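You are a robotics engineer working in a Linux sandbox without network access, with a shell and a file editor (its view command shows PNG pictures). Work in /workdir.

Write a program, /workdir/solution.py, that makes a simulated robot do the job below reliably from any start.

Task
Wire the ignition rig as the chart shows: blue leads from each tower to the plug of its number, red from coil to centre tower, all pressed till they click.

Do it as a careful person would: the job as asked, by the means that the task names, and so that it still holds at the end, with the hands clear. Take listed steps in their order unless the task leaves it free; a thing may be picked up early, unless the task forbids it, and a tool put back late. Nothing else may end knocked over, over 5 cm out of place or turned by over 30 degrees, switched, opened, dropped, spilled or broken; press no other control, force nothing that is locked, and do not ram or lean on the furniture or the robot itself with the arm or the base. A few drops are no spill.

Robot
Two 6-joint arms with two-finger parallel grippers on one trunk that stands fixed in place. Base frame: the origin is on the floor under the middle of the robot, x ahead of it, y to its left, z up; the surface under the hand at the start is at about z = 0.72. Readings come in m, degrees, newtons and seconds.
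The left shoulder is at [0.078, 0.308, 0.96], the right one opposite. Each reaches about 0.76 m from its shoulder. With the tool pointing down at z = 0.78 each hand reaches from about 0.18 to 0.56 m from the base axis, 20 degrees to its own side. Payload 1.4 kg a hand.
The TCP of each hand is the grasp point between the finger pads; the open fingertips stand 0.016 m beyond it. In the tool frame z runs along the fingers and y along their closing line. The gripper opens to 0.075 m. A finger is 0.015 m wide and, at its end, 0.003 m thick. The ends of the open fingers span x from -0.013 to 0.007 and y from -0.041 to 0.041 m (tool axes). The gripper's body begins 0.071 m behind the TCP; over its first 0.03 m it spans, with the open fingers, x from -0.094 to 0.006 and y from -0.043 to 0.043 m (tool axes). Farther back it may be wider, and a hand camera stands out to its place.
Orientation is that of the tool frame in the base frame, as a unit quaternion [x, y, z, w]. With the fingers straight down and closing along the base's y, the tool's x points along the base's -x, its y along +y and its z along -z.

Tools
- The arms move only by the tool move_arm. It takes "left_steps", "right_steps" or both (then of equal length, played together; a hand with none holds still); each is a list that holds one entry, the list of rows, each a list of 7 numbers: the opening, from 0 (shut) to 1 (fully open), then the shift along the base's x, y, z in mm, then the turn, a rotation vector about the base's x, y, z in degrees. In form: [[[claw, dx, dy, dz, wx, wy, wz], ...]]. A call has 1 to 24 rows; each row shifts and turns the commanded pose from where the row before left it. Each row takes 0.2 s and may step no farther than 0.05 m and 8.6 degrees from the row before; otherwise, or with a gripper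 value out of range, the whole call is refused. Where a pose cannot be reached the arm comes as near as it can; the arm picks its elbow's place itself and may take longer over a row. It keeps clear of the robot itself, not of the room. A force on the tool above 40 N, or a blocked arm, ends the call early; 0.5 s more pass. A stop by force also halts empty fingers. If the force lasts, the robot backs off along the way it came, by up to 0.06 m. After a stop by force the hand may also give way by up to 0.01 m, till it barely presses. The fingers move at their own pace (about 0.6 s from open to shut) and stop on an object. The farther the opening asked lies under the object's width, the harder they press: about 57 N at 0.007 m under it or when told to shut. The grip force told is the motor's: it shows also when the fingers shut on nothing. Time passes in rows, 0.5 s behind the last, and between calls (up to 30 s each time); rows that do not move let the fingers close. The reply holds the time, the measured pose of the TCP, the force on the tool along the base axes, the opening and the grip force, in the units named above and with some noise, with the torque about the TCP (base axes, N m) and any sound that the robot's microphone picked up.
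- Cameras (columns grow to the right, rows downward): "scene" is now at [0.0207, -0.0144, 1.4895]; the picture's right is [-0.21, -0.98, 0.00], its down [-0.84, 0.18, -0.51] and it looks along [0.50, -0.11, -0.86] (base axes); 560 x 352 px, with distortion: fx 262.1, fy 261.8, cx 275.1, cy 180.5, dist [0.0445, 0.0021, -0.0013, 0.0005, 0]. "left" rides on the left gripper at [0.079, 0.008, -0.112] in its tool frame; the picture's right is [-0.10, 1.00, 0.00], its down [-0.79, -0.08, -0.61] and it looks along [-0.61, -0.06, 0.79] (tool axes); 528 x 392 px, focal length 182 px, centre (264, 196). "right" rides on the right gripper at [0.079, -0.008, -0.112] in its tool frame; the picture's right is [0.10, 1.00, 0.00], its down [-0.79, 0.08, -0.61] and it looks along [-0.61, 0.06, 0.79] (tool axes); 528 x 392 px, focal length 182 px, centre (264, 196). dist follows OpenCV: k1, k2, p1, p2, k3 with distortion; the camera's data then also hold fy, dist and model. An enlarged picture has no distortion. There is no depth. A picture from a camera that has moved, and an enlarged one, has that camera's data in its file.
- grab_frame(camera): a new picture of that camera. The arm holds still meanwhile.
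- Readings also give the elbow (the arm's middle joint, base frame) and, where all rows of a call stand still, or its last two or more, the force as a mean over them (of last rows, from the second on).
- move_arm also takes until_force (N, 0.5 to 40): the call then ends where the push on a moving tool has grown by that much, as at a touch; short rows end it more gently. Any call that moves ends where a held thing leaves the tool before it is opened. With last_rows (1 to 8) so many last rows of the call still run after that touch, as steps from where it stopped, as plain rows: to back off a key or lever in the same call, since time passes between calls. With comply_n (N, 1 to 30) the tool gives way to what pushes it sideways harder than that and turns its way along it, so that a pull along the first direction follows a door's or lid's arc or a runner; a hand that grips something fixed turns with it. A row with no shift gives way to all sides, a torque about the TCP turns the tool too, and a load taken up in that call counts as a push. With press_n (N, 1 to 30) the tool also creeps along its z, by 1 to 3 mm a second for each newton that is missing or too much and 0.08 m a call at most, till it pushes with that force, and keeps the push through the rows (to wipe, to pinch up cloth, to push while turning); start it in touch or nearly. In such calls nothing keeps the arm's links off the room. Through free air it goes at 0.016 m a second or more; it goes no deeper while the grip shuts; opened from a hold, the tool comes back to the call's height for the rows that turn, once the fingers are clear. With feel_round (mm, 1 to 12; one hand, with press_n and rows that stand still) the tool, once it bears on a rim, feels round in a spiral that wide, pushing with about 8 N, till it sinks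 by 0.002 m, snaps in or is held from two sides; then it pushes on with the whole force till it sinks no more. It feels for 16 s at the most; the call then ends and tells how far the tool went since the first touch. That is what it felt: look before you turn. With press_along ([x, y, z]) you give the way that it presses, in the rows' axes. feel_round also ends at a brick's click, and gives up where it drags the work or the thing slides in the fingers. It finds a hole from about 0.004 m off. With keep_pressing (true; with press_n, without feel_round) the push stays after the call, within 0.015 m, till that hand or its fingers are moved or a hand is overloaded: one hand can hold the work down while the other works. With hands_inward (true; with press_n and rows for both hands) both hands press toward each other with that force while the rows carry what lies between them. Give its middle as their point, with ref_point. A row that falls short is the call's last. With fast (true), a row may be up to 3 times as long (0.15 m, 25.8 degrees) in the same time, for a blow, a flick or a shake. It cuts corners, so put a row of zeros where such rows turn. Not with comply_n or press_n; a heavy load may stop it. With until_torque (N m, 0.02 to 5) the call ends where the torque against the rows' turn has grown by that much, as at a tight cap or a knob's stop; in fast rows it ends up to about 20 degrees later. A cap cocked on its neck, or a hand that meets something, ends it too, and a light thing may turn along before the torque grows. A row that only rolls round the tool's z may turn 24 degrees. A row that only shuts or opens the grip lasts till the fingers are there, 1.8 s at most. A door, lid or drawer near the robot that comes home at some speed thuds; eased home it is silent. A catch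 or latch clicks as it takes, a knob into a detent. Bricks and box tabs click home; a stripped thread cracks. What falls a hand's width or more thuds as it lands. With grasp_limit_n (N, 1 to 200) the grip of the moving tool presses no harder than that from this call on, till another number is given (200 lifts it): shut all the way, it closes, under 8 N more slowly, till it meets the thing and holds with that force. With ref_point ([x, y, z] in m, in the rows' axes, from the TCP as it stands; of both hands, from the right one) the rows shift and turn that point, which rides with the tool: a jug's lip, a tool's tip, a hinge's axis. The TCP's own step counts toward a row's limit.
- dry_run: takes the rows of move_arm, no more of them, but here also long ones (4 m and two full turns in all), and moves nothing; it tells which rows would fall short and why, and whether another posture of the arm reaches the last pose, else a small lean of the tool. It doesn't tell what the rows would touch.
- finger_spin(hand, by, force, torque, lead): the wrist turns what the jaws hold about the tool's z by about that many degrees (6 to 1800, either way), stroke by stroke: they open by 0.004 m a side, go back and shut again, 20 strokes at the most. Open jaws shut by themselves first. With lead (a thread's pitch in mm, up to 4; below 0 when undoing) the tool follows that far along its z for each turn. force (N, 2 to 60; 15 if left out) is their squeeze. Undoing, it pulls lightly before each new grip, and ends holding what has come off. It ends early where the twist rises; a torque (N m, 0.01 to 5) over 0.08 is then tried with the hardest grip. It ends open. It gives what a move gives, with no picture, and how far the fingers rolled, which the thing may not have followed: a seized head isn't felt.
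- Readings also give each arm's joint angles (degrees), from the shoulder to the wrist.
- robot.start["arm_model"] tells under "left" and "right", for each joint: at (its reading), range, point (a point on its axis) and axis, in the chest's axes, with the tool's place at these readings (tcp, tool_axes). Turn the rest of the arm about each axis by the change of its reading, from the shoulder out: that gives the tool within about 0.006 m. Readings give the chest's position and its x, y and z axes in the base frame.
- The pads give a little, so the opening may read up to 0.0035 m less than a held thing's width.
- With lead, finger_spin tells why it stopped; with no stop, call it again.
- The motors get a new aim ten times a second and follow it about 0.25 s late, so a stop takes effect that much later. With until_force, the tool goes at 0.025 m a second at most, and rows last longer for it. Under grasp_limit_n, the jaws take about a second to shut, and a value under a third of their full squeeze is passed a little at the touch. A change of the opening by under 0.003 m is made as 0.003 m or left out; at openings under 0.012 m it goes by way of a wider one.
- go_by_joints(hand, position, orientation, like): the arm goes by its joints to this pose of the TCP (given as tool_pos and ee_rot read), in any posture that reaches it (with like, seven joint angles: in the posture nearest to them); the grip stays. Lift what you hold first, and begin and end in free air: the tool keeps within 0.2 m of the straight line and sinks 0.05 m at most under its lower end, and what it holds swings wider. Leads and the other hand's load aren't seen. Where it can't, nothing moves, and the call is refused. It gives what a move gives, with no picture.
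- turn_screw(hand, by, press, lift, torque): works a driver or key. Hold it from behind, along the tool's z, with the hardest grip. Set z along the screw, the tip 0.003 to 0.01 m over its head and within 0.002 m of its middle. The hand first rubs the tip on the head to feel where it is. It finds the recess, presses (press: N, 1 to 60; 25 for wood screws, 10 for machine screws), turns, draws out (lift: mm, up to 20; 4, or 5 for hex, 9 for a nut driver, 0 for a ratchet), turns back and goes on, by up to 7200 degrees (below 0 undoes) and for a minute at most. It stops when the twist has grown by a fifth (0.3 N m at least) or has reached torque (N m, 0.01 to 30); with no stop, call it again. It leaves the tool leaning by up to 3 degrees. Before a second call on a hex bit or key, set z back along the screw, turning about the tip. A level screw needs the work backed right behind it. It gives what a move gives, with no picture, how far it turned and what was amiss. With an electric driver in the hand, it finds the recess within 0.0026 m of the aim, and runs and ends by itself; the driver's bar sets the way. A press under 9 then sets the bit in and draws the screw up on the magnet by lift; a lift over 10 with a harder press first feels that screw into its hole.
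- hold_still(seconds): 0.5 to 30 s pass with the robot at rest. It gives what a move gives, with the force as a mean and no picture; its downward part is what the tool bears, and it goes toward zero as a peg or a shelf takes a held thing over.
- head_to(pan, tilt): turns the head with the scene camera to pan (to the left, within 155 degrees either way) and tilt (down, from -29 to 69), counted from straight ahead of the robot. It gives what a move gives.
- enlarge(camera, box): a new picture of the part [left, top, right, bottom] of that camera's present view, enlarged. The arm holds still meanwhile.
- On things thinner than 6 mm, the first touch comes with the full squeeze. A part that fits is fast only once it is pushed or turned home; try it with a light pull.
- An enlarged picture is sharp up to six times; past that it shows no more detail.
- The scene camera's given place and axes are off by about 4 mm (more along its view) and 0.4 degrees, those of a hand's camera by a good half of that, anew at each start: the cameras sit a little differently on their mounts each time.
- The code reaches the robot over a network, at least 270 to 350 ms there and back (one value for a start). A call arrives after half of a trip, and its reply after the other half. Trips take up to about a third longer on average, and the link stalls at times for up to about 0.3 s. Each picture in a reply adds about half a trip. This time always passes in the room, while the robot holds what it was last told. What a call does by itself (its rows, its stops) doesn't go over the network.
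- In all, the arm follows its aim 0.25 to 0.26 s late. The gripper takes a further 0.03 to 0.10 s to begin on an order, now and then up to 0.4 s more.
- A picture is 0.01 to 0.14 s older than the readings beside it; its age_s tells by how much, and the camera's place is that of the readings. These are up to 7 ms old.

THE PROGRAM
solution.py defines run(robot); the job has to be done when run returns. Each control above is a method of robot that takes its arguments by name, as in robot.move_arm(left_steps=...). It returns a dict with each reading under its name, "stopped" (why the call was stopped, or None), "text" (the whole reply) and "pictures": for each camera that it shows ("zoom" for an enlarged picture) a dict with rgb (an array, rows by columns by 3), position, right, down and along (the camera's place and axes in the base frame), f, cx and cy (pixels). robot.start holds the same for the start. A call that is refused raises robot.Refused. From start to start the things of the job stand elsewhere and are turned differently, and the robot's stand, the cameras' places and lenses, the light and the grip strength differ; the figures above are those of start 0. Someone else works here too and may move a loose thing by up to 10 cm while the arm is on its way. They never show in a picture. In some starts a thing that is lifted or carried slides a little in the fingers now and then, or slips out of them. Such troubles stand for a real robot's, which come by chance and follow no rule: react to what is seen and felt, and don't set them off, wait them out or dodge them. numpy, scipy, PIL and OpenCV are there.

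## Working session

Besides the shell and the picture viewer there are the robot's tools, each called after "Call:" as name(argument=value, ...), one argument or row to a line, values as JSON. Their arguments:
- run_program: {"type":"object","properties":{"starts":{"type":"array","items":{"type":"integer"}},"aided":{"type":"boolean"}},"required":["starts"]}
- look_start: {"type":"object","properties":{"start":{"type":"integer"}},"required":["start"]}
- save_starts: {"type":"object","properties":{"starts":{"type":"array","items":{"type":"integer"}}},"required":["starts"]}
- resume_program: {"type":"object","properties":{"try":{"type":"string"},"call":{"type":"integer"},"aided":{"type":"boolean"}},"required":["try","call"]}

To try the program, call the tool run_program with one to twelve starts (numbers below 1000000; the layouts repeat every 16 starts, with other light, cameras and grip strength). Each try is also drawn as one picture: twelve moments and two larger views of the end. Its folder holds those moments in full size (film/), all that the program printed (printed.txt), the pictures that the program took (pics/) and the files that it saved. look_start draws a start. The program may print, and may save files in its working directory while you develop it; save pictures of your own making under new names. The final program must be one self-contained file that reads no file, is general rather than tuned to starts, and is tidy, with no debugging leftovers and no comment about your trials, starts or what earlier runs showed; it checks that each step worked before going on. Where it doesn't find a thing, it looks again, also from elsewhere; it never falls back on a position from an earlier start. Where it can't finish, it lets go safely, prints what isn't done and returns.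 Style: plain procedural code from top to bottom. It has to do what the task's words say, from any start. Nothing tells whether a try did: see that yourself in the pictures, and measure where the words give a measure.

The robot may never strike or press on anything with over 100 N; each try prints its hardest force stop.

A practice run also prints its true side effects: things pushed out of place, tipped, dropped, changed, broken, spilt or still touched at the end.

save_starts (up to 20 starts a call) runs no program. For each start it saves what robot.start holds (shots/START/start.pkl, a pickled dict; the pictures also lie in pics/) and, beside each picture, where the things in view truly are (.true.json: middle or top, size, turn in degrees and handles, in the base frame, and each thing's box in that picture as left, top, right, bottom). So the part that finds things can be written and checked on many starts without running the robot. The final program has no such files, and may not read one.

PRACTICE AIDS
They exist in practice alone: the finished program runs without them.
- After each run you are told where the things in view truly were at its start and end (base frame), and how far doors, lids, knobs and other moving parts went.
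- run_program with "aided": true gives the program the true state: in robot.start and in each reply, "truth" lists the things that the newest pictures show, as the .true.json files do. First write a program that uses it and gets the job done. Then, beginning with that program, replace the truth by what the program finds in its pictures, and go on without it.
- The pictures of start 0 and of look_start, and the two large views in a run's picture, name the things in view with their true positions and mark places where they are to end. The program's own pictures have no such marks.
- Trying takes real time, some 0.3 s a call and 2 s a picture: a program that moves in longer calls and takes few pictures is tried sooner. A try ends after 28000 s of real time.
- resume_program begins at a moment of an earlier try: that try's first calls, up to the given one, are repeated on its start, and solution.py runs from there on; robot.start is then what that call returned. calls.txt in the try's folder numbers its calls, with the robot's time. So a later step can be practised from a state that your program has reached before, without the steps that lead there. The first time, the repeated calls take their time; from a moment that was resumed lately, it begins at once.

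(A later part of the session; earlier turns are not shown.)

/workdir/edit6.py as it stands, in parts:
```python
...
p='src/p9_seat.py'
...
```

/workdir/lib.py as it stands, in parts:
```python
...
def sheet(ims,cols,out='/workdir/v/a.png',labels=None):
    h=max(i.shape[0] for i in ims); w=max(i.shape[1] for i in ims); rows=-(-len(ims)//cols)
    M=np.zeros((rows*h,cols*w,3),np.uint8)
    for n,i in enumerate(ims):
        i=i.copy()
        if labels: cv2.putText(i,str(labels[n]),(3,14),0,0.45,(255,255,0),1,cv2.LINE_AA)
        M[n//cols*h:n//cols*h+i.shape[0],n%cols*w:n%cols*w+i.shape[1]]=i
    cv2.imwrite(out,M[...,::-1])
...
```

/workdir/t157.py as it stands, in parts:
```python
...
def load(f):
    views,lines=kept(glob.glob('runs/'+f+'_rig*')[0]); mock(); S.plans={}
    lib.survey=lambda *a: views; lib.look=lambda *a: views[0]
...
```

```bash
cd /workdir; cat src/p7_plan.py | sed -n 1,175p; cat t155.py | head -40
```

```text
# ---------------------------------------------------------------- planning how the boots go in
# A grip is the tool's pose in the frame of the boot whose tail it holds.

GRIP_POINT = np.array([-0.0165, 0.0, -0.0045])
RELEASE_OPENING = 0.02
STIFFNESS = np.array([300.0, 300.0, 300.0, 11.0, 10.0, 9.0])  # of the joints, N m per radian
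HEADINGS = np.radians(np.arange(-180, 180, 10))
LEANS, TILTS = (a.ravel() for a in np.meshgrid(np.radians(np.r_[-160:-60:20, -60:61:10, 80:181:20]), np.radians([-15, 0, 10, 20, 30])))
REGRIP_COST = 4.0
PAD = pose(np.eye(3), [-0.001, 0.0, 0.006])  # where the tail lies between the fingers
GRIPS = (pose(turn(0, LEANS) @ turn(1, -TILTS), GRIP_POINT - np.outer(0.003 * np.abs(TILTS) + 0.0017 * np.abs(np.sin(LEANS)), [1, 0, 0]))
         @ inverse(PAD))


def seated(name, angle):
    """Pose of a boot that is home in a socket, with its tail heading that way."""
    return frame(-UP, -heading(np.asarray(angle, float)), socket_place(name) + BARREL_BASE * UP)


def yielding(hand, q, point):
    """How far the joints must be aimed beyond q for each newton that a point of the tool is to push along x, y and z."""
    T = forward(hand, q[..., None, :] + 1e-4 * np.eye(7, 6))
    places = dot(T[..., :3, :3], point[..., None, None, :]) + T[..., :3, 3]
    return (places[..., :6, :] - places[..., 6:, :]) / 1e-4 / STIFFNESS[:, None]


def pressing_costs(hand, T, point, width):
    """How awkward it is for a hand to press down with a point of its tool at the poses T."""
    q, point = joints_for(hand, T), np.broadcast_to(point, T.shape[:-2] + (3,))
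    room = np.minimum(joint_room(hand, q), joint_room(hand, joints_for(hand, shifted(T, 0.04 * UP))))
    room = np.minimum(np.minimum(room, joint_room(hand, q - 25 * yielding(hand, q, point)[..., 2]) + 0.05), np.nan_to_num(q[..., 2]) - 0.38)
    good, cost = room > 0.06, np.full(room.shape, 99.0)
    if good.any():
        gaps = room_gaps(hand, q[good], width)
        body, fingers = gaps[:, 2 * len(FINGER_BALLS):].min(1), gaps[:, :2 * len(FINGER_BALLS)].min(1)
        strut = unit(point[good] + TCP_FROM_WRIST + [0, 0, 0.04])
        cost[good] = (12 * np.maximum(0.3 - room[good], 0) ** 2 + 12 * np.maximum(1.05 - q[good][:, 2], 0) ** 2
                      + 2.5 * (1 + dot(T[good][:, 2, :3], strut))
                      + 100 * np.maximum(0.025 - body, 0) + 250 * np.maximum(0.004 - fingers, 0)
                      + 99 * ((body < 0.006) | (fingers < -0.002))
                      + 25 * np.maximum(0.008 - strand_gap(hand, q[good], width), 0))
    return cost


def seating_costs(hand, name, grips):
    """For each grip and heading of the tail, how awkward it is for the hand to put a boot into a socket."""
    boots = seated(name, HEADINGS)
    slant = np.arccos(unit(PIN_TIP - (grips @ mount(hand))[:, :3, 3])[:, 2:])  # seen from straight above, the boot hides its pin
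    return (pressing_costs(hand, boots @ grips[:, None], carry(inverse(grips), PIN_TIP)[:, None], RELEASE_OPENING)
            + 80 * np.maximum(0.6 - slant, 0) ** 2 + 15 * np.maximum(slant - 0.95, 0) ** 2)


def placing_costs(hand, name, grips):
    """The seating costs, and how hard the fingers would come down on the tails of other boots and the stiff cable next to them."""
    roots = np.vstack([np.zeros((0, 4))] + [np.c_[root, np.exp(-norm(root - root[1]) / 0.04)]
                                            for other, root in S.roots.items() if other in S.plugged])
    roots = roots[norm(roots[:, :3] - socket_place(name)) < 0.08].astype(np.float32)
    balls = hand_balls(0.01)[np.flatnonzero(np.tile(FINGER_BALLS[:, 2] > -0.03, 2))].astype(np.float32)
    centres = carry(shifted(seated(name, HEADINGS), 0.009 * UP) @ grips[:, None], balls[:, :3]).astype(np.float32)
    apart, reach = roots[:, :3] - centres[..., None, :], balls[:, 3:] + 0.003
    sunk = np.clip(apart[..., 2] + reach, 0, 0.03) * np.clip(1 - (np.hypot(apart[..., 0], apart[..., 1]) - reach) / 0.005, 0, 1)
    return seating_costs(hand, name, grips) + 250 * (sunk * roots[:, 3]).max((-1, -2), initial=0)


def tail_costs(name):
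    """For each heading, how near the tail of a boot in a socket comes to the things about it."""
    gap = bench_distance(carry(seated(name, HEADINGS), TAIL_END - np.outer([0, 0.009, 0.018, 0.027], [1, 0, 0]))).min(1)
    return 120 * np.maximum(0.014 - gap, 0) + 30 * (gap < 0.008)


def loop_shapes(names):
    """For each pair of tail headings, the curve that a lead's cable would roughly take, seen from above."""
    ways = heading(HEADINGS)[:, :2]
    a, b = (socket_place(name)[:2] - TAIL_END[0] * ways for name in names)
    t = np.linspace(0, 1, 25)[:, None]
    chord = (1 - t) ** 2 * (1 + 2 * t) * a[:, None, None] + t ** 2 * (3 - 2 * t) * b[:, None]
    bulge = t * (1 - t) ** 2 * ways[:, None, None] + t ** 2 * (1 - t) * ways[:, None]
    size = np.full(chord.shape[:2] + (1, 1), 0.3)
    for _ in range(8):
        length = norm(np.diff(chord + size * bulge, axis=2)).sum(2)
        size = np.clip(size + 1.5 * (0.87 * CABLE_LENGTH - length)[..., None, None], 0.05, 1.2)
    return chord + size * bulge


def loop_costs(names):
    """For each pair of tail headings, how sharply the cable bends and how near it comes to free sockets and loose leads."""
    curves = loop_shapes(names)
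    steps = np.diff(curves, axis=2)
    bends = np.arccos(np.clip(dot(unit(steps[:, :, 1:]), unit(steps[:, :, :-1])), -1, 1))
    cost = 0.004 * np.minimum(bends ** 2 / np.maximum(norm(steps[:, :, 1:]), 0.008), 150).sum(2)
    cost = cost + tail_costs(names[0])[:, None] + tail_costs(names[1])
    for name in SOCKETS:
        if name not in S.plugged:
            part = {names[0]: slice(8, None), names[1]: slice(-8)}.get(name, slice(None))
            nearest = norm(curves[:, :, part] - socket_place(name)[:2]).min(2)
            cost = cost + 2.0 * np.exp(-(nearest / 0.028) ** 2)
    loose = S.loose[np.abs(to_rig(S.loose)[:, 1]) > 0.16, :2]
    return cost + 0.2 * np.exp(-(cKDTree(loose).query(curves)[0] / 0.02) ** 2).sum(2).clip(max=5)


def make_plan(names, colour):
    """Costs of all the ways to put in one lead, for both ways to share its sockets out between the hands.

    What has failed before with this lead is remembered.
    """
    plan = S.plans.setdefault(names, SimpleNamespace(
        names=names, colour=colour, shares=[dict(zip(SIDE, pair)) for pair in (names, names[::-1])],
        failed={name: np.zeros(len(HEADINGS)) for name in names},
        clearings=0, given_up=0, regrips=0, covered=0, barred=0))
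    plan.seating = {hand: np.array([placing_costs(hand, share[hand], GRIPS) for share in plan.shares]) for hand in SIDE}
    loop, leftward = loop_costs(names), socket_place(names[1])[1] - socket_place(names[0])[1]
    plan.loop = np.array([loop + 10 * max(leftward, 0), loop.T + 10 * max(-leftward, 0)])
    return plan


def off_heading(angle):
    """How far each of the headings is from an angle."""
    return np.abs((HEADINGS - angle + np.pi) % (2 * np.pi) - np.pi)


def tail_heading(B):
    return np.arctan2(-B[1, 0], -B[0, 0])


def hand_costs(plan, hand):
    """For each share and heading of the tail, the cost of a hand's part: with the grip that it has, and with a new one."""
    costs = np.full((2, 2, len(HEADINGS)), 99.0)
    for k, share in enumerate(plan.shares):
        name = share[hand]
        if name in S.plugged:
            costs[0, k] *= (off_heading(tail_heading(S.plugged[name])) > 0.09) | (hand in S.held)
            continue
        if hand in S.held:
            costs[0, k] = plan.failed[name] + placing_costs(hand, name, inverse(S.held[hand])[None])[0]
        again = (REGRIP_COST + 1.5 * plan.regrips) * (hand in S.held)
        costs[1, k] = 0.5 * plan.failed[name] + plan.seating[hand][k].min(0) + again
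    return costs


def heading_costs(plan):
    """Cost for each share and each pair of tail headings (left, right)."""
    return plan.loop + hand_costs(plan, "left").min(0)[:, :, None] + hand_costs(plan, "right").min(0)[:, None]


def best_seating(plan):
    """The cheapest way to go on: its cost, and for each hand the socket, the tail's heading and whether it must grip anew."""
    cost = heading_costs(plan)
    k, *ways = index = np.unravel_index(cost.argmin(), cost.shape)
    return SimpleNamespace(cost=cost.min(), index=index, sockets=plan.shares[k], angles=dict(zip(SIDE, HEADINGS[ways])),
                           anew=[hand for hand, way in zip(SIDE, ways) if hand in S.held and hand_costs(plan, hand)[:, k, way].argmin()])


def grip_costs(plan, hand, most=REGRIP_COST):
    """For each of the grips that a hand may take, how much more than the best one it costs to go on with."""
    own = hand_costs(plan, hand)
    others = heading_costs(plan).min(2 if hand == "left" else 1) - own.min(0) + own[1] - plan.seating[hand].min(1)
    cost = (plan.seating[hand] + others[:, None]).min((0, 2)).reshape(len(set(TILTS)), -1)
    cost = np.minimum(cost - cost.min(), most)
    cost = (0.5 * cost + 0.5 * ndimage.uniform_filter(cost, 3, mode="nearest")).ravel() + 2 * (TILTS - 0.2) ** 2
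    cost = cost + 0.7 * np.maximum(np.abs(LEANS) - 1.3, 0)
    return cost - cost.min()
from lib import *
def roots(lines): return {name: np.vstack([carry(B, TAIL_END + [[0.008, 0, 0], [0, 0, 0]]), lines[name][1:12]]) for name, B in S.plugged.items()}
np.set_printoptions(precision=1,linewidth=250)
views,lines=kept('runs/042_start106/keep_2239_rig.pkl'); S.plans={}; S.held={}
print(np.degrees(np.arctan2(rig_pose()[1,0],rig_pose()[0,0])))
print('      ',np.degrees(HEADINGS))
for R in ({},roots(lines)):
    S.roots=R; t=time.time()
    plan=make_plan(('tower 4','plug 4'),'blue'); print(time.time()-t)
    for h in SIDE:
        for k in (0,1):
            if plan.shares[k][h]=='tower 4': print(h,plan.seating[h][k].min(0).clip(max=20))
    c=heading_costs(plan); print('tot',c[1].min(0).clip(max=20)); print('tot',c[0].min(1).clip(max=20))
    b=best_seating(plan); print(b.cost,b.sockets,{h:np.degrees(a) for h,a in b.angles.items()})
print({n:round(standing_proud(views,n),3) for n in S.plugged})
views,lines=kept('runs/042_start100/keep_2659_rig.pkl');print({n:round(standing_proud(views,n),3) for n in S.plugged})
```

```bash
cd /workdir; cp -r src src_043; cp solution.py solution_043.py; md5sum solution.py; grep -cE "open\(|pickle|truth" solution.py
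```

```text
cbfce1a378bad185d3af41e2e39e7d95  solution.py
0
```

Call:
run_program(
  starts=[108,109,110,111,112,113,114,115,116,117,118,119],
  aided=false,
)

```text
start 108: the program ran to its end; ended at 3469 s after 1748 calls; force stops 0; side effects: none; picture: runs/043_start108/film.png
truly, at the start (base frame, m): blue ignition lead middle [0.437, -0.049, 0.736]; black boot middle [0.279, -0.036, 0.731], turned 101.0 degrees; black boot middle [0.6, -0.038, 0.73], turned 83.0 degrees; blue ignition lead middle [0.569, -0.081, 0.765]; black boot middle [0.579, 0.042, 0.736], turned -14.0 degrees; black boot middle [0.634, -0.125, 0.728], turned -9.0 degrees; blue ignition lead middle [0.571, 0.231, 0.728]; black boot middle [0.413, 0.2, 0.728], turned 12.0 degrees; black boot middle [0.686, 0.204, 0.728], turned 66.0 degrees; blue ignition lead middle [0.499, -0.3, 0.749]; black boot middle [0.451, -0.252, 0.73], turned -89.0 degrees; black boot middle [0.49, -0.395, 0.729], turned -91.0 degrees; blue ignition lead middle [0.554, -0.342, 0.734]; black boot middle [0.438, -0.404, 0.729], turned -124.0 degrees; black boot middle [0.688, -0.376, 0.729], turned -14.0 degrees; blue ignition lead middle [0.555, -0.379, 0.73]
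truly, at the end (base frame, m): blue ignition lead middle [0.363, 0.02, 0.805]; black boot middle [0.384, -0.055, 0.828], turned 35.0 degrees; black boot middle [0.421, 0.032, 0.793], turned 143.0 degrees; blue ignition lead middle [0.533, -0.183, 0.855]; black boot middle [0.507, -0.204, 0.792], turned -105.0 degrees; black boot middle [0.468, -0.104, 0.828], turned -101.0 degrees; blue ignition lead middle [0.448, -0.147, 0.834]; black boot middle [0.356, -0.204, 0.794], turned -106.0 degrees; black boot middle [0.431, -0.04, 0.829], turned -90.0 degrees; blue ignition lead middle [0.41, -0.2, 0.818]; black boot middle [0.383, -0.107, 0.828], turned 125.0 degrees; black boot middle [0.423, -0.209, 0.792], turned 163.0 degrees; blue ignition lead middle [0.455, 0.04, 0.806]; black boot middle [0.462, -0.054, 0.828], turned -8.0 degrees; black boot middle [0.356, 0.04, 0.793], turned -69.0 degrees; blue ignition lead middle [0.529, -0.064, 0.836]

start 109: the program ran to its end; ended at 4564 s after 2403 calls; force stops 0; side effects: none; picture: runs/043_start109/film.png
truly, at the start (base frame, m): blue ignition lead middle [0.27, 0.013, 0.739]; black boot middle [0.284, -0.043, 0.727], turned 162.0 degrees; black boot middle [0.377, 0.111, 0.738], turned 150.0 degrees; blue ignition lead middle [0.507, 0.117, 0.731]; black boot middle [0.403, 0.059, 0.728], turned -175.0 degrees; black boot middle [0.562, 0.138, 0.729], turned 51.0 degrees; blue ignition lead middle [0.578, 0.131, 0.737]; black boot middle [0.413, 0.141, 0.728], turned 125.0 degrees; black boot middle [0.69, 0.146, 0.728], turned -44.0 degrees; blue ignition lead middle [0.493, -0.317, 0.726]; black boot middle [0.433, -0.385, 0.728], turned 97.0 degrees; black boot middle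 [0.578, -0.37, 0.728], turned -128.0 degrees; blue ignition lead middle [0.355, -0.248, 0.763]; black boot middle [0.279, -0.129, 0.74], turned 29.0 degrees; black boot middle [0.348, -0.366, 0.736], turned -29.0 degrees; blue ignition lead middle [0.419, -0.407, 0.725]
truly, at the end (base frame, m): blue ignition lead middle [0.369, -0.089, 0.783]; black boot middle [0.419, -0.016, 0.793], turned 122.0 degrees; black boot middle [0.382, -0.109, 0.828], turned 70.0 degrees; blue ignition lead middle [0.442, -0.181, 0.835]; black boot middle [0.357, -0.251, 0.792], turned -84.0 degrees; black boot middle [0.431, -0.088, 0.829], turned -77.0 degrees; blue ignition lead middle [0.374, -0.05, 0.822]; black boot middle [0.463, -0.104, 0.828], turned -9.0 degrees; black boot middle [0.346, -0.017, 0.792], turned 142.0 degrees; blue ignition lead middle [0.549, -0.206, 0.84]; black boot middle [0.468, -0.153, 0.828], turned -92.0 degrees; black boot middle [0.506, -0.256, 0.792], turned -127.0 degrees; blue ignition lead middle [0.44, -0.21, 0.844]; black boot middle [0.43, -0.247, 0.792], turned -42.0 degrees; black boot middle [0.387, -0.16, 0.828], turned 167.0 degrees; blue ignition lead middle [0.47, -0.091, 0.84]

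start 110: the program ran to its end; ended at 4014 s after 2148 calls; force stops 3, the hardest at 48 N; side effects: none; picture: runs/043_start110/film.png
truly, at the start (base frame, m): blue ignition lead middle [0.46, 0.132, 0.726]; black boot middle [0.364, 0.116, 0.728], turned 126.0 degrees; black boot middle [0.514, 0.146, 0.728], turned -14.0 degrees; blue ignition lead middle [0.505, 0.169, 0.74]; black boot middle [0.459, 0.083, 0.734], turned 168.0 degrees; black boot middle [0.562, 0.099, 0.745], turned 41.0 degrees; blue ignition lead middle [0.593, 0.04, 0.731]; black boot middle [0.548, 0.044, 0.729], turned -109.0 degrees; black boot middle [0.578, -0.05, 0.728], turned 131.0 degrees; blue ignition lead middle [0.386, -0.396, 0.724]; black boot middle [0.52, -0.406, 0.728], turned -131.0 degrees; black boot middle [0.297, -0.342, 0.741], turned 34.0 degrees; blue ignition lead middle [0.567, -0.273, 0.749]; black boot middle [0.495, -0.25, 0.73], turned -91.0 degrees; black boot middle [0.657, -0.393, 0.729], turned -53.0 degrees; blue ignition lead middle [0.506, -0.285, 0.737]
truly, at the end (base frame, m): blue ignition lead middle [0.366, 0.033, 0.835]; black boot middle [0.305, 0.043, 0.792], turned -40.0 degrees; black boot middle [0.413, -0.054, 0.828], turned -14.0 degrees; blue ignition lead middle [0.34, 0.005, 0.845]; black boot middle [0.371, 0.032, 0.792], turned 141.0 degrees; black boot middle [0.334, -0.056, 0.829], turned 42.0 degrees; blue ignition lead middle [0.326, -0.182, 0.797]; black boot middle [0.332, -0.107, 0.828], turned 119.0 degrees; black boot middle [0.374, -0.209, 0.792], turned 171.0 degrees; blue ignition lead middle [0.457, -0.072, 0.833]; black boot middle [0.38, -0.128, 0.828], turned -125.0 degrees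; black boot middle [0.445, 0.034, 0.792], turned 133.0 degrees; blue ignition lead middle [0.499, -0.154, 0.809]; black boot middle [0.457, -0.2, 0.792], turned -70.0 degrees; black boot middle [0.415, -0.108, 0.828], turned -145.0 degrees; blue ignition lead middle [0.385, -0.127, 0.832]

start 111: the program ran to its end; ended at 3110 s after 1517 calls; force stops 0; side effects: none; picture: runs/043_start111/film.png
truly, at the start (base frame, m): blue ignition lead middle [0.517, 0.076, 0.746]; black boot middle [0.405, 0.088, 0.729], turned 171.0 degrees; black boot middle [0.583, 0.037, 0.73], turned 34.0 degrees; blue ignition lead middle [0.663, 0.126, 0.742]; black boot middle [0.513, 0.085, 0.732], turned 105.0 degrees; black boot middle [0.719, 0.183, 0.727], turned -43.0 degrees; blue ignition lead middle [0.535, 0.234, 0.724]; black boot middle [0.404, 0.203, 0.728], turned 90.0 degrees; black boot middle [0.682, 0.204, 0.727], turned 79.0 degrees; blue ignition lead middle [0.299, -0.248, 0.742]; black boot middle [0.294, -0.126, 0.732], turned -157.0 degrees; black boot middle [0.356, -0.353, 0.738], turned -160.0 degrees; blue ignition lead middle [0.543, -0.286, 0.735]; black boot middle [0.419, -0.314, 0.728], turned 93.0 degrees; black boot middle [0.665, -0.251, 0.73], turned 74.0 degrees; blue ignition lead middle [0.498, -0.38, 0.73]
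truly, at the end (base frame, m): blue ignition lead middle [0.37, -0.182, 0.794]; black boot middle [0.384, -0.109, 0.828], turned 142.0 degrees; black boot middle [0.422, -0.196, 0.792], turned 27.0 degrees; blue ignition lead middle [0.424, 0.055, 0.815]; black boot middle [0.43, 0.043, 0.793], turned -43.0 degrees; black boot middle [0.386, -0.054, 0.828], turned 19.0 degrees; blue ignition lead middle [0.491, -0.031, 0.866]; black boot middle [0.431, -0.125, 0.83], turned -101.0 degrees; black boot middle [0.507, 0.036, 0.792], turned -107.0 degrees; blue ignition lead middle [0.523, -0.139, 0.792]; black boot middle [0.467, -0.108, 0.828], turned -128.0 degrees; black boot middle [0.503, -0.196, 0.792], turned -22.0 degrees; blue ignition lead middle [0.464, -0.002, 0.811]; black boot middle [0.467, -0.057, 0.828], turned -48.0 degrees; black boot middle [0.356, 0.036, 0.794], turned -106.0 degrees; blue ignition lead middle [0.43, -0.142, 0.83]

start 112: the program ran to its end; ended at 8167 s after 3831 calls; force stops 14, the hardest at 52 N; side effects: blue lead a on the floor; blue lead b on the floor; picture: runs/043_start112/film.png
truly, at the start (base frame, m): blue ignition lead middle [0.459, 0.083, 0.751]; black boot middle [0.393, 0.079, 0.731], turned -73.0 degrees; black boot middle [0.549, 0.088, 0.727], turned -96.0 degrees; blue ignition lead middle [0.484, 0.154, 0.73]; black boot middle [0.384, 0.166, 0.728], turned 104.0 degrees; black boot middle [0.573, 0.143, 0.728], turned 17.0 degrees; blue ignition lead middle [0.533, 0.12, 0.747]; black boot middle [0.404, 0.13, 0.738], turned -51.0 degrees; black boot middle [0.674, 0.146, 0.73], turned 87.0 degrees; blue ignition lead middle [0.564, -0.359, 0.736]; black boot middle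 [0.403, -0.362, 0.728], turned -56.0 degrees; black boot middle [0.687, -0.31, 0.728], turned 87.0 degrees; blue ignition lead middle [0.527, -0.369, 0.736]; black boot middle [0.468, -0.448, 0.729], turned -61.0 degrees; black boot middle [0.587, -0.297, 0.729], turned 138.0 degrees; blue ignition lead middle [0.534, -0.38, 0.732]
truly, at the end (base frame, m): blue ignition lead middle [0.453, -0.236, 0.803]; black boot middle [0.391, -0.159, 0.829], turned -160.0 degrees; black boot middle [0.428, -0.258, 0.792], turned -155.0 degrees; blue ignition lead middle [0.55, -0.195, 0.832]; black boot middle [0.507, -0.252, 0.792], turned -87.0 degrees; black boot middle [0.465, -0.159, 0.828], turned -148.0 degrees; blue ignition lead middle [0.361, -0.003, 0.804]; black boot middle [0.419, -0.01, 0.795], turned 68.0 degrees; black boot middle [0.384, -0.105, 0.828], turned 41.0 degrees; blue ignition lead middle [0.393, -0.082, 0.861]; black boot middle [0.461, -0.104, 0.828], turned 1.0 degrees; black boot middle [0.351, -0.019, 0.792], turned -174.0 degrees; blue ignition lead middle [0.244, -0.566, 0.01]; black boot middle [0.226, -0.652, 0.009], turned 11.0 degrees; blue ignition lead middle [0.411, -0.152, 0.847]; black boot middle [0.431, -0.087, 0.828], turned -61.0 degrees
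Not done: the blue lead from tower 4 to plug 4.

start 113: the program ran to its end; ended at 4626 s after 2375 calls; force stops 2, the hardest at 42 N; side effects: none; picture: runs/043_start113/film.png
truly, at the start (base frame, m): blue ignition lead middle [0.426, 0.066, 0.738]; black boot middle [0.273, 0.055, 0.746], turned -90.0 degrees; black boot middle [0.579, 0.055, 0.746], turned 90.0 degrees; blue ignition lead middle [0.515, 0.145, 0.74]; black boot middle [0.364, 0.112, 0.728], turned -160.0 degrees; black boot middle [0.633, 0.112, 0.728], turned 65.0 degrees; blue ignition lead middle [0.483, 0.061, 0.731]; black boot middle [0.387, 0.044, 0.729], turned -121.0 degrees; black boot middle [0.53, 0.014, 0.73], turned 45.0 degrees; blue ignition lead middle [0.496, -0.284, 0.725]; black boot middle [0.353, -0.352, 0.728], turned 9.0 degrees; black boot middle [0.601, -0.253, 0.728], turned -84.0 degrees; blue ignition lead middle [0.427, -0.456, 0.734]; black boot middle [0.309, -0.43, 0.728], turned -61.0 degrees; black boot middle [0.503, -0.376, 0.727], turned -62.0 degrees; blue ignition lead middle [0.395, -0.35, 0.729]
truly, at the end (base frame, m): blue ignition lead middle [0.428, -0.061, 0.8]; black boot middle [0.306, -0.014, 0.793], turned -105.0 degrees; black boot middle [0.418, -0.112, 0.828], turned -93.0 degrees; blue ignition lead middle [0.399, -0.221, 0.818]; black boot middle [0.343, -0.159, 0.828], turned -145.0 degrees; black boot middle [0.381, -0.249, 0.792], turned -59.0 degrees; blue ignition lead middle [0.406, -0.16, 0.832]; black boot middle [0.307, -0.251, 0.792], turned -78.0 degrees; black boot middle [0.381, -0.087, 0.829], turned -61.0 degrees; blue ignition lead middle [0.475, -0.239, 0.82]; black boot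 middle [0.418, -0.155, 0.828], turned -103.0 degrees; black boot middle [0.456, -0.254, 0.793], turned -108.0 degrees; blue ignition lead middle [0.311, -0.066, 0.781]; black boot middle [0.37, -0.017, 0.792], turned 135.0 degrees; black boot middle [0.335, -0.106, 0.828], turned 36.0 degrees; blue ignition lead middle [0.461, -0.096, 0.85]

start 114: the program ran to its end; ended at 7217 s after 3821 calls; force stops 10, the hardest at 66 N; side effects: none; picture: runs/043_start114/film.png
truly, at the start (base frame, m): blue ignition lead middle [0.44, 0.124, 0.744]; black boot middle [0.4, 0.114, 0.728], turned -177.0 degrees; black boot middle [0.554, 0.135, 0.728], turned -127.0 degrees; blue ignition lead middle [0.586, 0.158, 0.744]; black boot middle [0.423, 0.156, 0.74], turned -79.0 degrees; black boot middle [0.714, 0.188, 0.729], turned 78.0 degrees; blue ignition lead middle [0.505, 0.244, 0.726]; black boot middle [0.399, 0.197, 0.728], turned 132.0 degrees; black boot middle [0.65, 0.249, 0.728], turned -87.0 degrees; blue ignition lead middle [0.497, -0.323, 0.74]; black boot middle [0.402, -0.3, 0.728], turned 23.0 degrees; black boot middle [0.553, -0.288, 0.727], turned -62.0 degrees; blue ignition lead middle [0.399, -0.328, 0.74]; black boot middle [0.342, -0.38, 0.728], turned 135.0 degrees; black boot middle [0.536, -0.32, 0.728], turned 149.0 degrees; blue ignition lead middle [0.391, -0.339, 0.727]
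truly, at the end (base frame, m): blue ignition lead middle [0.406, -0.189, 0.81]; black boot middle [0.392, -0.11, 0.828], turned -157.0 degrees; black boot middle [0.432, -0.203, 0.792], turned -101.0 degrees; blue ignition lead middle [0.525, -0.202, 0.809]; black boot middle [0.462, -0.11, 0.828], turned -175.0 degrees; black boot middle [0.506, -0.206, 0.792], turned -124.0 degrees; blue ignition lead middle [0.427, -0.043, 0.836]; black boot middle [0.355, 0.033, 0.795], turned -131.0 degrees; black boot middle [0.468, -0.064, 0.828], turned -115.0 degrees; blue ignition lead middle [0.36, 0.002, 0.809]; black boot middle [0.419, 0.042, 0.792], turned 53.0 degrees; black boot middle [0.382, -0.063, 0.828], turned 105.0 degrees; blue ignition lead middle [0.433, -0.126, 0.842]; black boot middle [0.431, -0.041, 0.83], turned -98.0 degrees; black boot middle [0.351, -0.195, 0.794], turned -9.0 degrees; blue ignition lead middle [0.479, -0.075, 0.836]

start 115: the program ran to its end; ended at 3334 s after 1790 calls; force stops 4, the hardest at 53 N; side effects: none; picture: runs/043_start115/film.png
truly, at the start (base frame, m): blue ignition lead middle [0.494, 0.113, 0.735]; black boot middle [0.358, 0.077, 0.728], turned -146.0 degrees; black boot middle [0.63, 0.076, 0.74], turned 24.0 degrees; blue ignition lead middle [0.407, 0.159, 0.735]; black boot middle [0.32, 0.146, 0.728], turned 58.0 degrees; black boot middle [0.507, 0.142, 0.728], turned 76.0 degrees; blue ignition lead middle [0.624, 0.065, 0.733]; black boot middle [0.586, -0.01, 0.727], turned 163.0 degrees; black boot middle [0.687, 0.193, 0.728], turned -89.0 degrees; blue ignition lead middle [0.452, -0.287, 0.727]; black boot middle [0.374, -0.286, 0.74], turned 90.0 degrees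; black boot middle [0.546, -0.244, 0.729], turned -26.0 degrees; blue ignition lead middle [0.375, -0.345, 0.742]; black boot middle [0.312, -0.446, 0.729], turned 169.0 degrees; black boot middle [0.5, -0.321, 0.728], turned 164.0 degrees; blue ignition lead middle [0.302, -0.437, 0.733]
truly, at the end (base frame, m): blue ignition lead middle [0.332, -0.011, 0.792]; black boot middle [0.379, -0.006, 0.792], turned -35.0 degrees; black boot middle [0.335, -0.105, 0.829], turned 27.0 degrees; blue ignition lead middle [0.359, -0.062, 0.827]; black boot middle [0.416, -0.106, 0.828], turned -45.0 degrees; black boot middle [0.306, -0.015, 0.792], turned -115.0 degrees; blue ignition lead middle [0.346, -0.197, 0.81]; black boot middle [0.332, -0.153, 0.828], turned 95.0 degrees; black boot middle [0.382, -0.251, 0.793], turned -83.0 degrees; blue ignition lead middle [0.449, -0.128, 0.827]; black boot middle [0.382, -0.174, 0.828], turned -94.0 degrees; black boot middle [0.456, -0.014, 0.793], turned -109.0 degrees; blue ignition lead middle [0.402, -0.188, 0.832]; black boot middle [0.381, -0.087, 0.829], turned -65.0 degrees; black boot middle [0.306, -0.254, 0.794], turned -110.0 degrees; blue ignition lead middle [0.499, -0.251, 0.823]

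start 116: the program ran to its end; ended at 4999 s after 2567 calls; force stops 0; side effects: none; picture: runs/043_start116/film.png
truly, at the start (base frame, m): blue ignition lead middle [0.286, 0.362, 0.736]; black boot middle [0.238, 0.328, 0.728], turned 99.0 degrees; black boot middle [0.324, 0.452, 0.728], turned -143.0 degrees; blue ignition lead middle [0.456, 0.395, 0.752]; black boot middle [0.347, 0.394, 0.728], turned 42.0 degrees; black boot middle [0.442, 0.382, 0.732], turned 32.0 degrees; blue ignition lead middle [0.256, 0.479, 0.727]; black boot middle [0.19, 0.334, 0.73], turned -44.0 degrees; black boot middle [0.316, 0.621, 0.735], turned -23.0 degrees; blue ignition lead middle [0.613, 0.167, 0.725]; black boot middle [0.53, 0.028, 0.729], turned 121.0 degrees; black boot middle [0.65, 0.277, 0.728], turned -23.0 degrees; blue ignition lead middle [0.581, 0.093, 0.726]; black boot middle [0.551, -0.015, 0.728], turned -168.0 degrees; black boot middle [0.617, 0.225, 0.729], turned -120.0 degrees; blue ignition lead middle [0.675, 0.017, 0.718]
truly, at the end (base frame, m): blue ignition lead middle [0.429, 0.122, 0.834]; black boot middle [0.483, 0.117, 0.792], turned -144.0 degrees; black boot middle [0.382, 0.16, 0.828], turned 173.0 degrees; blue ignition lead middle [0.54, 0.155, 0.83]; black boot middle [0.441, 0.215, 0.828], turned -113.0 degrees; black boot middle [0.538, 0.179, 0.792], turned -61.0 degrees; blue ignition lead middle [0.325, 0.273, 0.826]; black boot middle [0.254, 0.246, 0.792], turned 20.0 degrees; black boot middle [0.406, 0.254, 0.828], turned -13.0 degrees; blue ignition lead middle [0.452, 0.242, 0.826]; black boot middle [0.43, 0.175, 0.828], turned -111.0 degrees; black boot middle [0.368, 0.342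, 0.793], turned -120.0 degrees; blue ignition lead middle [0.444, 0.156, 0.822]; black boot middle [0.37, 0.241, 0.828], turned -51.0 degrees; black boot middle [0.432, 0.069, 0.793], turned -95.0 degrees; blue ignition lead middle [0.328, 0.282, 0.823]

start 117: the program ran to its end; ended at 3813 s after 1869 calls; force stops 5, the hardest at 40 N; side effects: none; picture: runs/043_start117/film.png
truly, at the start (base frame, m): blue ignition lead middle [0.487, 0.116, 0.731]; black boot middle [0.4, 0.11, 0.731], turned -59.0 degrees; black boot middle [0.563, 0.138, 0.727], turned -66.0 degrees; blue ignition lead middle [0.442, 0.215, 0.738]; black boot middle [0.399, 0.155, 0.728], turned 167.0 degrees; black boot middle [0.55, 0.188, 0.728], turned 103.0 degrees; blue ignition lead middle [0.552, 0.24, 0.724]; black boot middle [0.384, 0.237, 0.728], turned -38.0 degrees; black boot middle [0.686, 0.276, 0.727], turned -101.0 degrees; blue ignition lead middle [0.601, -0.274, 0.725]; black boot middle [0.592, -0.146, 0.728], turned -18.0 degrees; black boot middle [0.612, -0.396, 0.728], turned 173.0 degrees; blue ignition lead middle [0.485, -0.301, 0.731]; black boot middle [0.389, -0.262, 0.73], turned 136.0 degrees; black boot middle [0.632, -0.307, 0.746], turned 92.0 degrees; blue ignition lead middle [0.454, -0.296, 0.731]
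truly, at the end (base frame, m): blue ignition lead middle [0.406, -0.122, 0.824]; black boot middle [0.384, -0.108, 0.828], turned 141.0 degrees; black boot middle [0.421, -0.197, 0.793], turned 40.0 degrees; blue ignition lead middle [0.456, -0.129, 0.834]; black boot middle [0.356, -0.203, 0.793], turned -100.0 degrees; black boot middle [0.431, -0.039, 0.83], turned -82.0 degrees; blue ignition lead middle [0.462, 0.031, 0.805]; black boot middle [0.357, 0.039, 0.793], turned -83.0 degrees; black boot middle [0.461, -0.054, 0.828], turned 5.0 degrees; blue ignition lead middle [0.476, -0.15, 0.78]; black boot middle [0.465, -0.109, 0.828], turned -150.0 degrees; black boot middle [0.501, -0.195, 0.793], turned -1.0 degrees; blue ignition lead middle [0.358, -0.022, 0.814]; black boot middle [0.385, -0.055, 0.828], turned 36.0 degrees; black boot middle [0.42, 0.034, 0.793], turned 131.0 degrees; blue ignition lead middle [0.492, -0.06, 0.835]

start 118: the program ran to its end; ended at 5493 s after 3067 calls; force stops 4, the hardest at 59 N; side effects: none; picture: runs/043_start118/film.png
truly, at the start (base frame, m): blue ignition lead middle [0.558, 0.054, 0.73]; black boot middle [0.455, 0.026, 0.728], turned 131.0 degrees; black boot middle [0.602, 0.051, 0.728], turned 89.0 degrees; blue ignition lead middle [0.64, 0.103, 0.739]; black boot middle [0.486, 0.076, 0.732], turned -65.0 degrees; black boot middle [0.758, 0.175, 0.73], turned 123.0 degrees; blue ignition lead middle [0.585, 0.104, 0.735]; black boot middle [0.451, 0.101, 0.728], turned 90.0 degrees; black boot middle [0.728, 0.09, 0.729], turned 14.0 degrees; blue ignition lead middle [0.539, -0.439, 0.742]; black boot middle [0.484, -0.443, 0.727], turned -142.0 degrees; black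 boot middle [0.604, -0.384, 0.727], turned -38.0 degrees; blue ignition lead middle [0.626, -0.376, 0.739]; black boot middle [0.466, -0.393, 0.728], turned -28.0 degrees; black boot middle [0.734, -0.384, 0.728], turned 56.0 degrees; blue ignition lead middle [0.649, -0.441, 0.732]
truly, at the end (base frame, m): blue ignition lead middle [0.442, -0.081, 0.826]; black boot middle [0.513, -0.154, 0.828], turned -11.0 degrees; black boot middle [0.402, -0.056, 0.792], turned -20.0 degrees; blue ignition lead middle [0.427, -0.082, 0.814]; black boot middle [0.479, -0.057, 0.792], turned -38.0 degrees; black boot middle [0.432, -0.159, 0.829], turned 81.0 degrees; blue ignition lead middle [0.464, -0.289, 0.814]; black boot middle [0.436, -0.21, 0.828], turned 160.0 degrees; black boot middle [0.481, -0.305, 0.793], turned -116.0 degrees; blue ignition lead middle [0.44, -0.246, 0.824]; black boot middle [0.48, -0.144, 0.828], turned -128.0 degrees; black boot middle [0.404, -0.308, 0.792], turned -148.0 degrees; blue ignition lead middle [0.578, -0.271, 0.837]; black boot middle [0.552, -0.309, 0.792], turned -166.0 degrees; black boot middle [0.518, -0.205, 0.829], turned -109.0 degrees; blue ignition lead middle [0.559, -0.137, 0.826]

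start 119: the program ran to its end; ended at 4915 s after 2367 calls; force stops 0; side effects: none; picture: runs/043_start119/film.png
truly, at the start (base frame, m): blue ignition lead middle [0.576, 0.05, 0.737]; black boot middle [0.46, 0.062, 0.728], turned 83.0 degrees; black boot middle [0.615, 0.093, 0.727], turned -31.0 degrees; blue ignition lead middle [0.625, 0.091, 0.736]; black boot middle [0.462, 0.102, 0.728], turned -63.0 degrees; black boot middle [0.736, 0.104, 0.73], turned 161.0 degrees; blue ignition lead middle [0.614, 0.15, 0.744]; black boot middle [0.453, 0.158, 0.74], turned -82.0 degrees; black boot middle [0.724, 0.173, 0.73], turned 100.0 degrees; blue ignition lead middle [0.56, -0.311, 0.725]; black boot middle [0.441, -0.352, 0.728], turned 100.0 degrees; black boot middle [0.702, -0.269, 0.728], turned -129.0 degrees; blue ignition lead middle [0.441, -0.382, 0.748]; black boot middle [0.293, -0.322, 0.72], turned 121.0 degrees; black boot middle [0.549, -0.442, 0.737], turned 114.0 degrees; blue ignition lead middle [0.616, -0.386, 0.736]
truly, at the end (base frame, m): blue ignition lead middle [0.475, -0.063, 0.833]; black boot middle [0.407, -0.013, 0.793], turned -95.0 degrees; black boot middle [0.512, -0.104, 0.828], turned -5.0 degrees; blue ignition lead middle [0.491, -0.185, 0.821]; black boot middle [0.406, -0.248, 0.793], turned -56.0 degrees; black boot middle [0.481, -0.088, 0.828], turned -73.0 degrees; blue ignition lead middle [0.485, -0.2, 0.784]; black boot middle [0.442, -0.159, 0.828], turned -151.0 degrees; black boot middle [0.471, -0.246, 0.792], turned 33.0 degrees; blue ignition lead middle [0.571, -0.11, 0.829]; black boot middle [0.557, -0.012, 0.792], turned -86.0 degrees; black boot middle [0.481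, -0.176, 0.829], turned -109.0 degrees; blue ignition lead middle [0.569, -0.251, 0.818]; black boot middle [0.518, -0.156, 0.828], turned -110.0 degrees; black boot middle [0.557, -0.253, 0.792], turned -101.0 degrees; blue ignition lead middle [0.465, -0.069, 0.827]
```

```bash
cd /workdir; md5sum solution.py solution_043.py; ls runs/043_start110 runs/043_start110/film | head -40; for s in $(seq 108 119); do echo "$s: $(cat runs/043_start$s/printed.txt | head -5 | tr '\n' ' ')"; done; ls runs/043_start110/pics | tail -5; tail -3 runs/043_start110/calls.txt | cut -c1-300
```

```text
cbfce1a378bad185d3af41e2e39e7d95  solution.py
cbfce1a378bad185d3af41e2e39e7d95  solution_043.py
runs/043_start110:
calls.txt
film
film.png
pics
printed.txt
solution.py

runs/043_start110/film:
00_0s.png
01_75s.png
02_180s.png
03_392s.png
04_768s.png
05_1055s.png
06_1306s.png
07_1788s.png
08_2440s.png
09_2999s.png
10_3509s.png
11_4014s.png
108: 
109: 
110: 
111: 
112: Not done: the blue lead from tower 4 to plug 4. 
113: 
114: 
115: 
116: 
117: 
118: 
119: 
994_zoom.png
996_zoom.json
996_zoom.png
998_zoom.json
998_zoom.png
2146 4001.9 s move_arm
2147 4002.2 s enlarge
2148 4013.6 s move_arm
```

View /workdir/runs/043_start114/film.png

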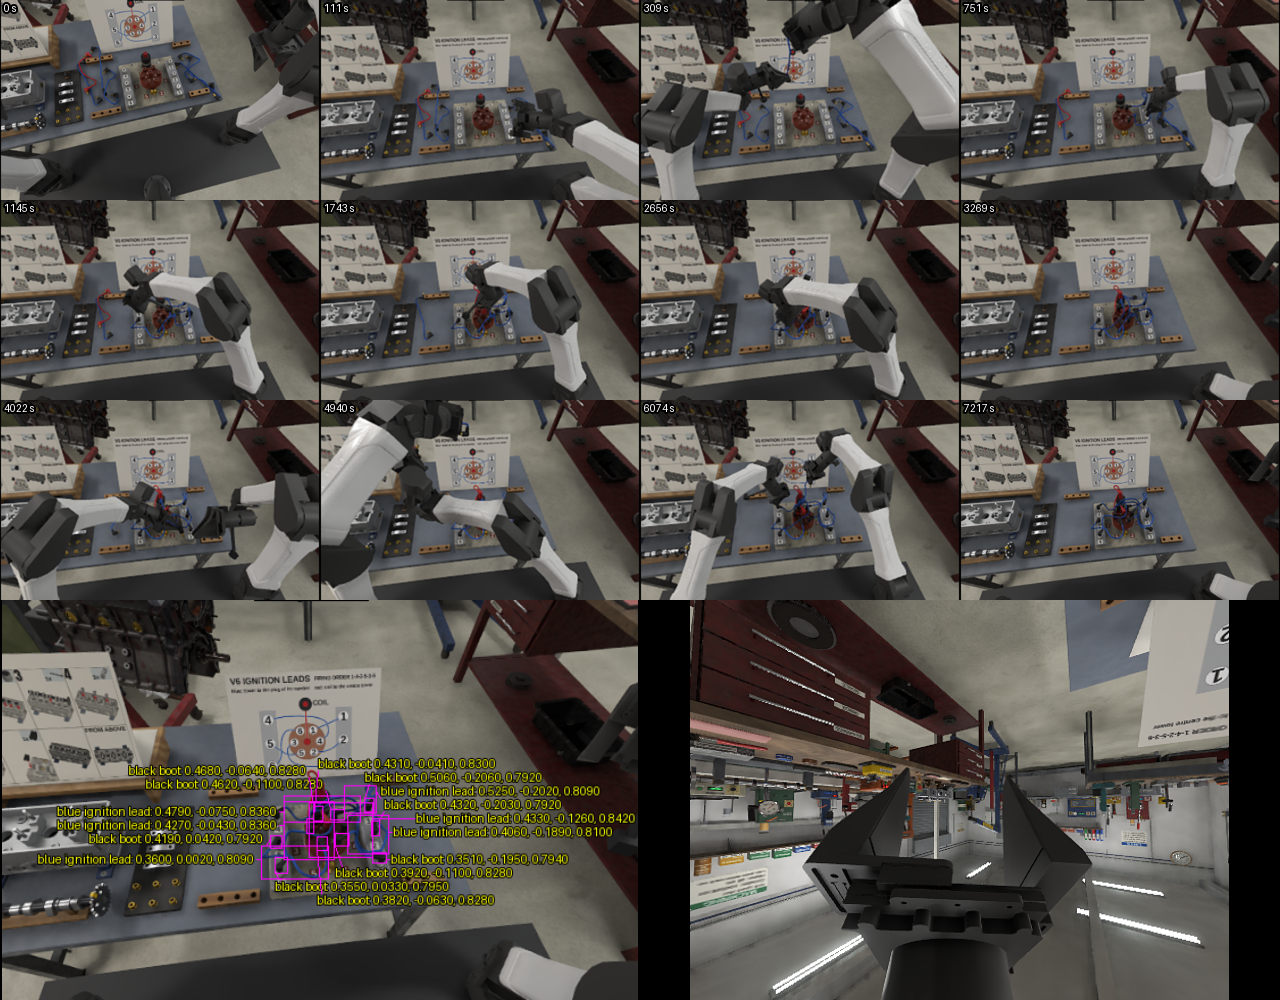

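```bash
cd /workdir; cat > t165.py <<'E'
import glob,cv2,json,sys,numpy as np,re
def last(s,n):
    fs=sorted(glob.glob(f'runs/043_start{s}/pics/*.png'),key=lambda f:int(f.split('/')[-1].split('_')[0]))
    return fs[-n:]
if __name__=='__main__':
    for s in range(108,120):
        print(s,[(f.split('/')[-1][:-4],cv2.imread(f).shape[:2],np.round(json.load(open(f[:-4]+'.json'))['position'],2).tolist()) for f in last(s,5)])
E
python3 t165.py | cut -c1-330; tail -14 runs/043_start110/calls.txt | tr '\n' ';'; grep -n "def survey" -A22 solution.py
```

```text
108 [('1813_zoom', (350, 560), [0.03, -0.01, 1.49]), ('1815_zoom', (392, 528), [0.4, -0.2, 1.05]), ('1817_zoom', (392, 528), [0.44, -0.06, 1.08]), ('1819_zoom', (392, 528), [0.52, -0.32, 1.0]), ('1821_zoom', (392, 528), [0.47, -0.16, 1.15])]
109 [('2471_zoom', (350, 560), [0.02, -0.02, 1.49]), ('2473_zoom', (392, 528), [0.42, -0.22, 1.06]), ('2475_zoom', (392, 528), [0.45, -0.4, 0.98]), ('2477_zoom', (392, 528), [0.27, -0.33, 1.0]), ('2480_zoom', (392, 528), [0.47, -0.08, 1.06])]
110 [('2216_zoom', (350, 560), [0.02, -0.01, 1.49]), ('2218_zoom', (392, 528), [0.4, -0.16, 1.07]), ('2220_zoom', (392, 528), [0.44, -0.32, 1.0]), ('2222_zoom', (392, 528), [0.24, -0.25, 1.04]), ('2224_zoom', (392, 528), [0.3, -0.15, 1.06])]
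111 [('1579_zoom', (350, 560), [0.03, -0.01, 1.49]), ('1581_zoom', (392, 528), [0.39, -0.21, 1.1]), ('1583_zoom', (392, 528), [0.42, -0.07, 1.08]), ('1585_zoom', (392, 528), [0.48, -0.14, 1.1]), ('1587_zoom', (392, 528), [0.48, -0.33, 0.99])]
112 [('3898_zoom', (392, 528), [0.49, -0.34, 1.01]), ('3905_zoom', (392, 528), [0.26, -0.09, 0.92]), ('3906_zoom', (350, 560), [0.02, -0.01, 1.49]), ('3908_zoom', (392, 528), [0.26, -0.09, 0.92]), ('3909_zoom', (350, 560), [0.02, -0.01, 1.49])]
113 [('2446_zoom', (350, 560), [0.02, -0.01, 1.49]), ('2448_zoom', (392, 528), [0.42, -0.19, 1.06]), ('2450_zoom', (392, 528), [0.29, -0.31, 1.05]), ('2452_zoom', (392, 528), [0.33, -0.21, 1.05]), ('2454_zoom', (392, 528), [0.34, -0.13, 1.1])]
114 [('3901_zoom', (350, 560), [0.03, -0.01, 1.5]), ('3903_zoom', (392, 528), [0.4, -0.18, 1.04]), ('3905_zoom', (392, 528), [0.46, -0.35, 0.99]), ('3907_zoom', (392, 528), [0.41, -0.1, 1.12]), ('3909_zoom', (392, 528), [0.49, -0.15, 1.09])]
115 [('1854_zoom', (350, 560), [0.02, -0.02, 1.49]), ('1856_zoom', (392, 528), [0.36, -0.24, 1.08]), ('1858_zoom', (392, 528), [0.42, -0.09, 1.07]), ('1860_zoom', (392, 528), [0.47, -0.2, 1.06]), ('1862_zoom', (392, 528), [0.39, -0.41, 1.0])]
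116 [('2627_zoom', (392, 528), [0.22, 0.31, 1.01]), ('2632_zoom', (392, 528), [0.27, 0.25, 0.98]), ('2633_zoom', (350, 560), [0.02, 0.03, 1.49]), ('2635_zoom', (392, 528), [0.27, 0.25, 0.97]), ('2636_zoom', (350, 560), [0.02, 0.03, 1.49])]
117 [('1935_zoom', (350, 560), [0.02, -0.01, 1.49]), ('1937_zoom', (392, 528), [0.45, -0.18, 1.05]), ('1939_zoom', (392, 528), [0.42, -0.06, 1.07]), ('1941_zoom', (392, 528), [0.28, -0.27, 1.02]), ('1943_zoom', (392, 528), [0.47, -0.37, 1.0])]
118 [('3142_zoom', (350, 560), [0.02, -0.02, 1.5]), ('3144_zoom', (392, 528), [0.47, -0.23, 1.06]), ('3146_zoom', (392, 528), [0.42, -0.41, 1.03]), ('3148_zoom', (392, 528), [0.34, -0.29, 1.02]), ('3150_zoom', (392, 528), [0.44, -0.08, 1.05])]
119 [('2440_zoom', (350, 560), [0.03, -0.01, 1.5]), ('2442_zoom', (392, 528), [0.44, -0.22, 1.08]), ('2444_zoom', (392, 528), [0.48, -0.1, 1.12]), ('2446_zoom', (392, 528), [0.41, -0.01, 1.03]), ('2448_zoom', (392, 528), [0.41, -0.39, 1.01])]
2135 3980.5 s move_arm;2136 3981.7 s move_arm;2137 3983.4 s move_arm;2138 3987.2 s move_arm;2139 3987.6 s enlarge;2140 3992.1 s move_arm;2141 3992.4 s enlarge;2142 3995.2 s move_arm;2143 3995.6 s enlarge;2144 3999.2 s move_arm;2145 3999.6 s enlarge;2146 4001.9 s move_arm;2147 4002.2 s enlarge;2148 4013.6 s move_arm;1372:def survey(hand, centre, half):
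1373-    """Pictures of a patch of the bench from the scene camera and from several places of a hand's camera."""
1374-    corners = centre + np.array([[x, y, z] for x in (-1, 1) for y in (-1, 1) for z in (0, 1)]) * np.r_[half, 0.04]
1375-    views = [look("scene", corners, 0.01)]
1376-    register(views[0], 0.01, 6)
1377-    S.claw[hand] = FULL_OPENING
1378-    options = viewing_poses(hand, centre, 0.27, 0.36)
1379-    eyes = unit((forward(hand, options) @ mount(hand))[:, :3, 3] - centre)
1380-    visited = [unit(views[0].T[:3, 3] - centre)]
1381-    for _ in range(7):
1382-        if len(views) == 5 or not len(options):
1383-            break
1384-        novelty = np.min([norm(eyes - eye) for eye in visited], 0).clip(max=0.6)
1385-        k = (novelty + 0.6 * eyes[:, 2] - 0.1 * norm(options - joints(hand))).argmax()
1386-        visited.append(eyes[k])
1387-        if travel({hand: options[k]}):
1388-            views.append(look(hand, corners, 0.0))
1389-            register(views[-1], 0.035, 5)
1390-    align_views(views)
1391-    return views
1392-
1393-
1394-# ---------------------------------------------------------------- picking a lead up by its cable
```

```bash
cd /workdir; cat > t166.py <<'E'
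from t165 import *
from lib import sheet
RIG={108:(.425,-.083),109:(.425,-.131),110:(.375,-.083),111:(.427,-.082),112:(.425,-.131),113:(.378,-.132),114:(.426,-.083),115:(.376,-.131),116:(.405,.205),117:(.425,-.082),118:(.476,-.182),119:(.478,-.131)}
def survey_pics(s):
    fs=last(s,400); cams=[json.load(open(f[:-4]+'.json')) for f in fs]
    for k in range(len(fs)-5,-1,-1):
        z=[c['position'][2] for c in cams[k:k+5]]
        if z[0]>1.4 and max(z[1:])<1.3: return fs[k:k+5],cams[k:k+5]
def crop(f,c,s,half=0.17,size=600):
    im=cv2.imread(f)[...,::-1]; p=np.array([RIG[s][0]+0.02,RIG[s][1],0.8])-c['position']
    d=p@c['along']; u=c['cx']+c['f']*(p@c['right'])/d; v=c['cy']+c['f']*(p@c['down'])/d; k=size/(2*half*c['f']/d)
    im=cv2.warpAffine(im,np.array([[k,0,size/2-k*u],[0,k,size*0.42-k*v]]),(size,int(size*0.84)),flags=cv2.INTER_CUBIC)
    return (255*(im/255.)**0.75).astype(np.uint8)
if __name__=='__main__':
  for name,ss in (('a',(108,109,110,111)),('b',(113,114,115,116)),('c',(117,118,119,112))):
    ims=[];lab=[]
    for s in ss:
        fs,cs=survey_pics(s)
        for k in (0,1,4) : ims.append(crop(fs[k],cs[k],s,size=560)); lab.append('%d %s'%(s,fs[k].split('/')[-1][:-9]))
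    sheet(ims,3,out=f'/workdir/v/{name}.png',labels=lab)
E
python3 t166.py; ls -la v/[abc].png
```

```text
-rw-r--r-- 1 agent agent 4561870 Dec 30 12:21 v/a.png
-rw-r--r-- 1 agent agent 4653879 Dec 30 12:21 v/b.png
-rw-r--r-- 1 agent agent 4479160 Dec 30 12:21 v/c.png
```

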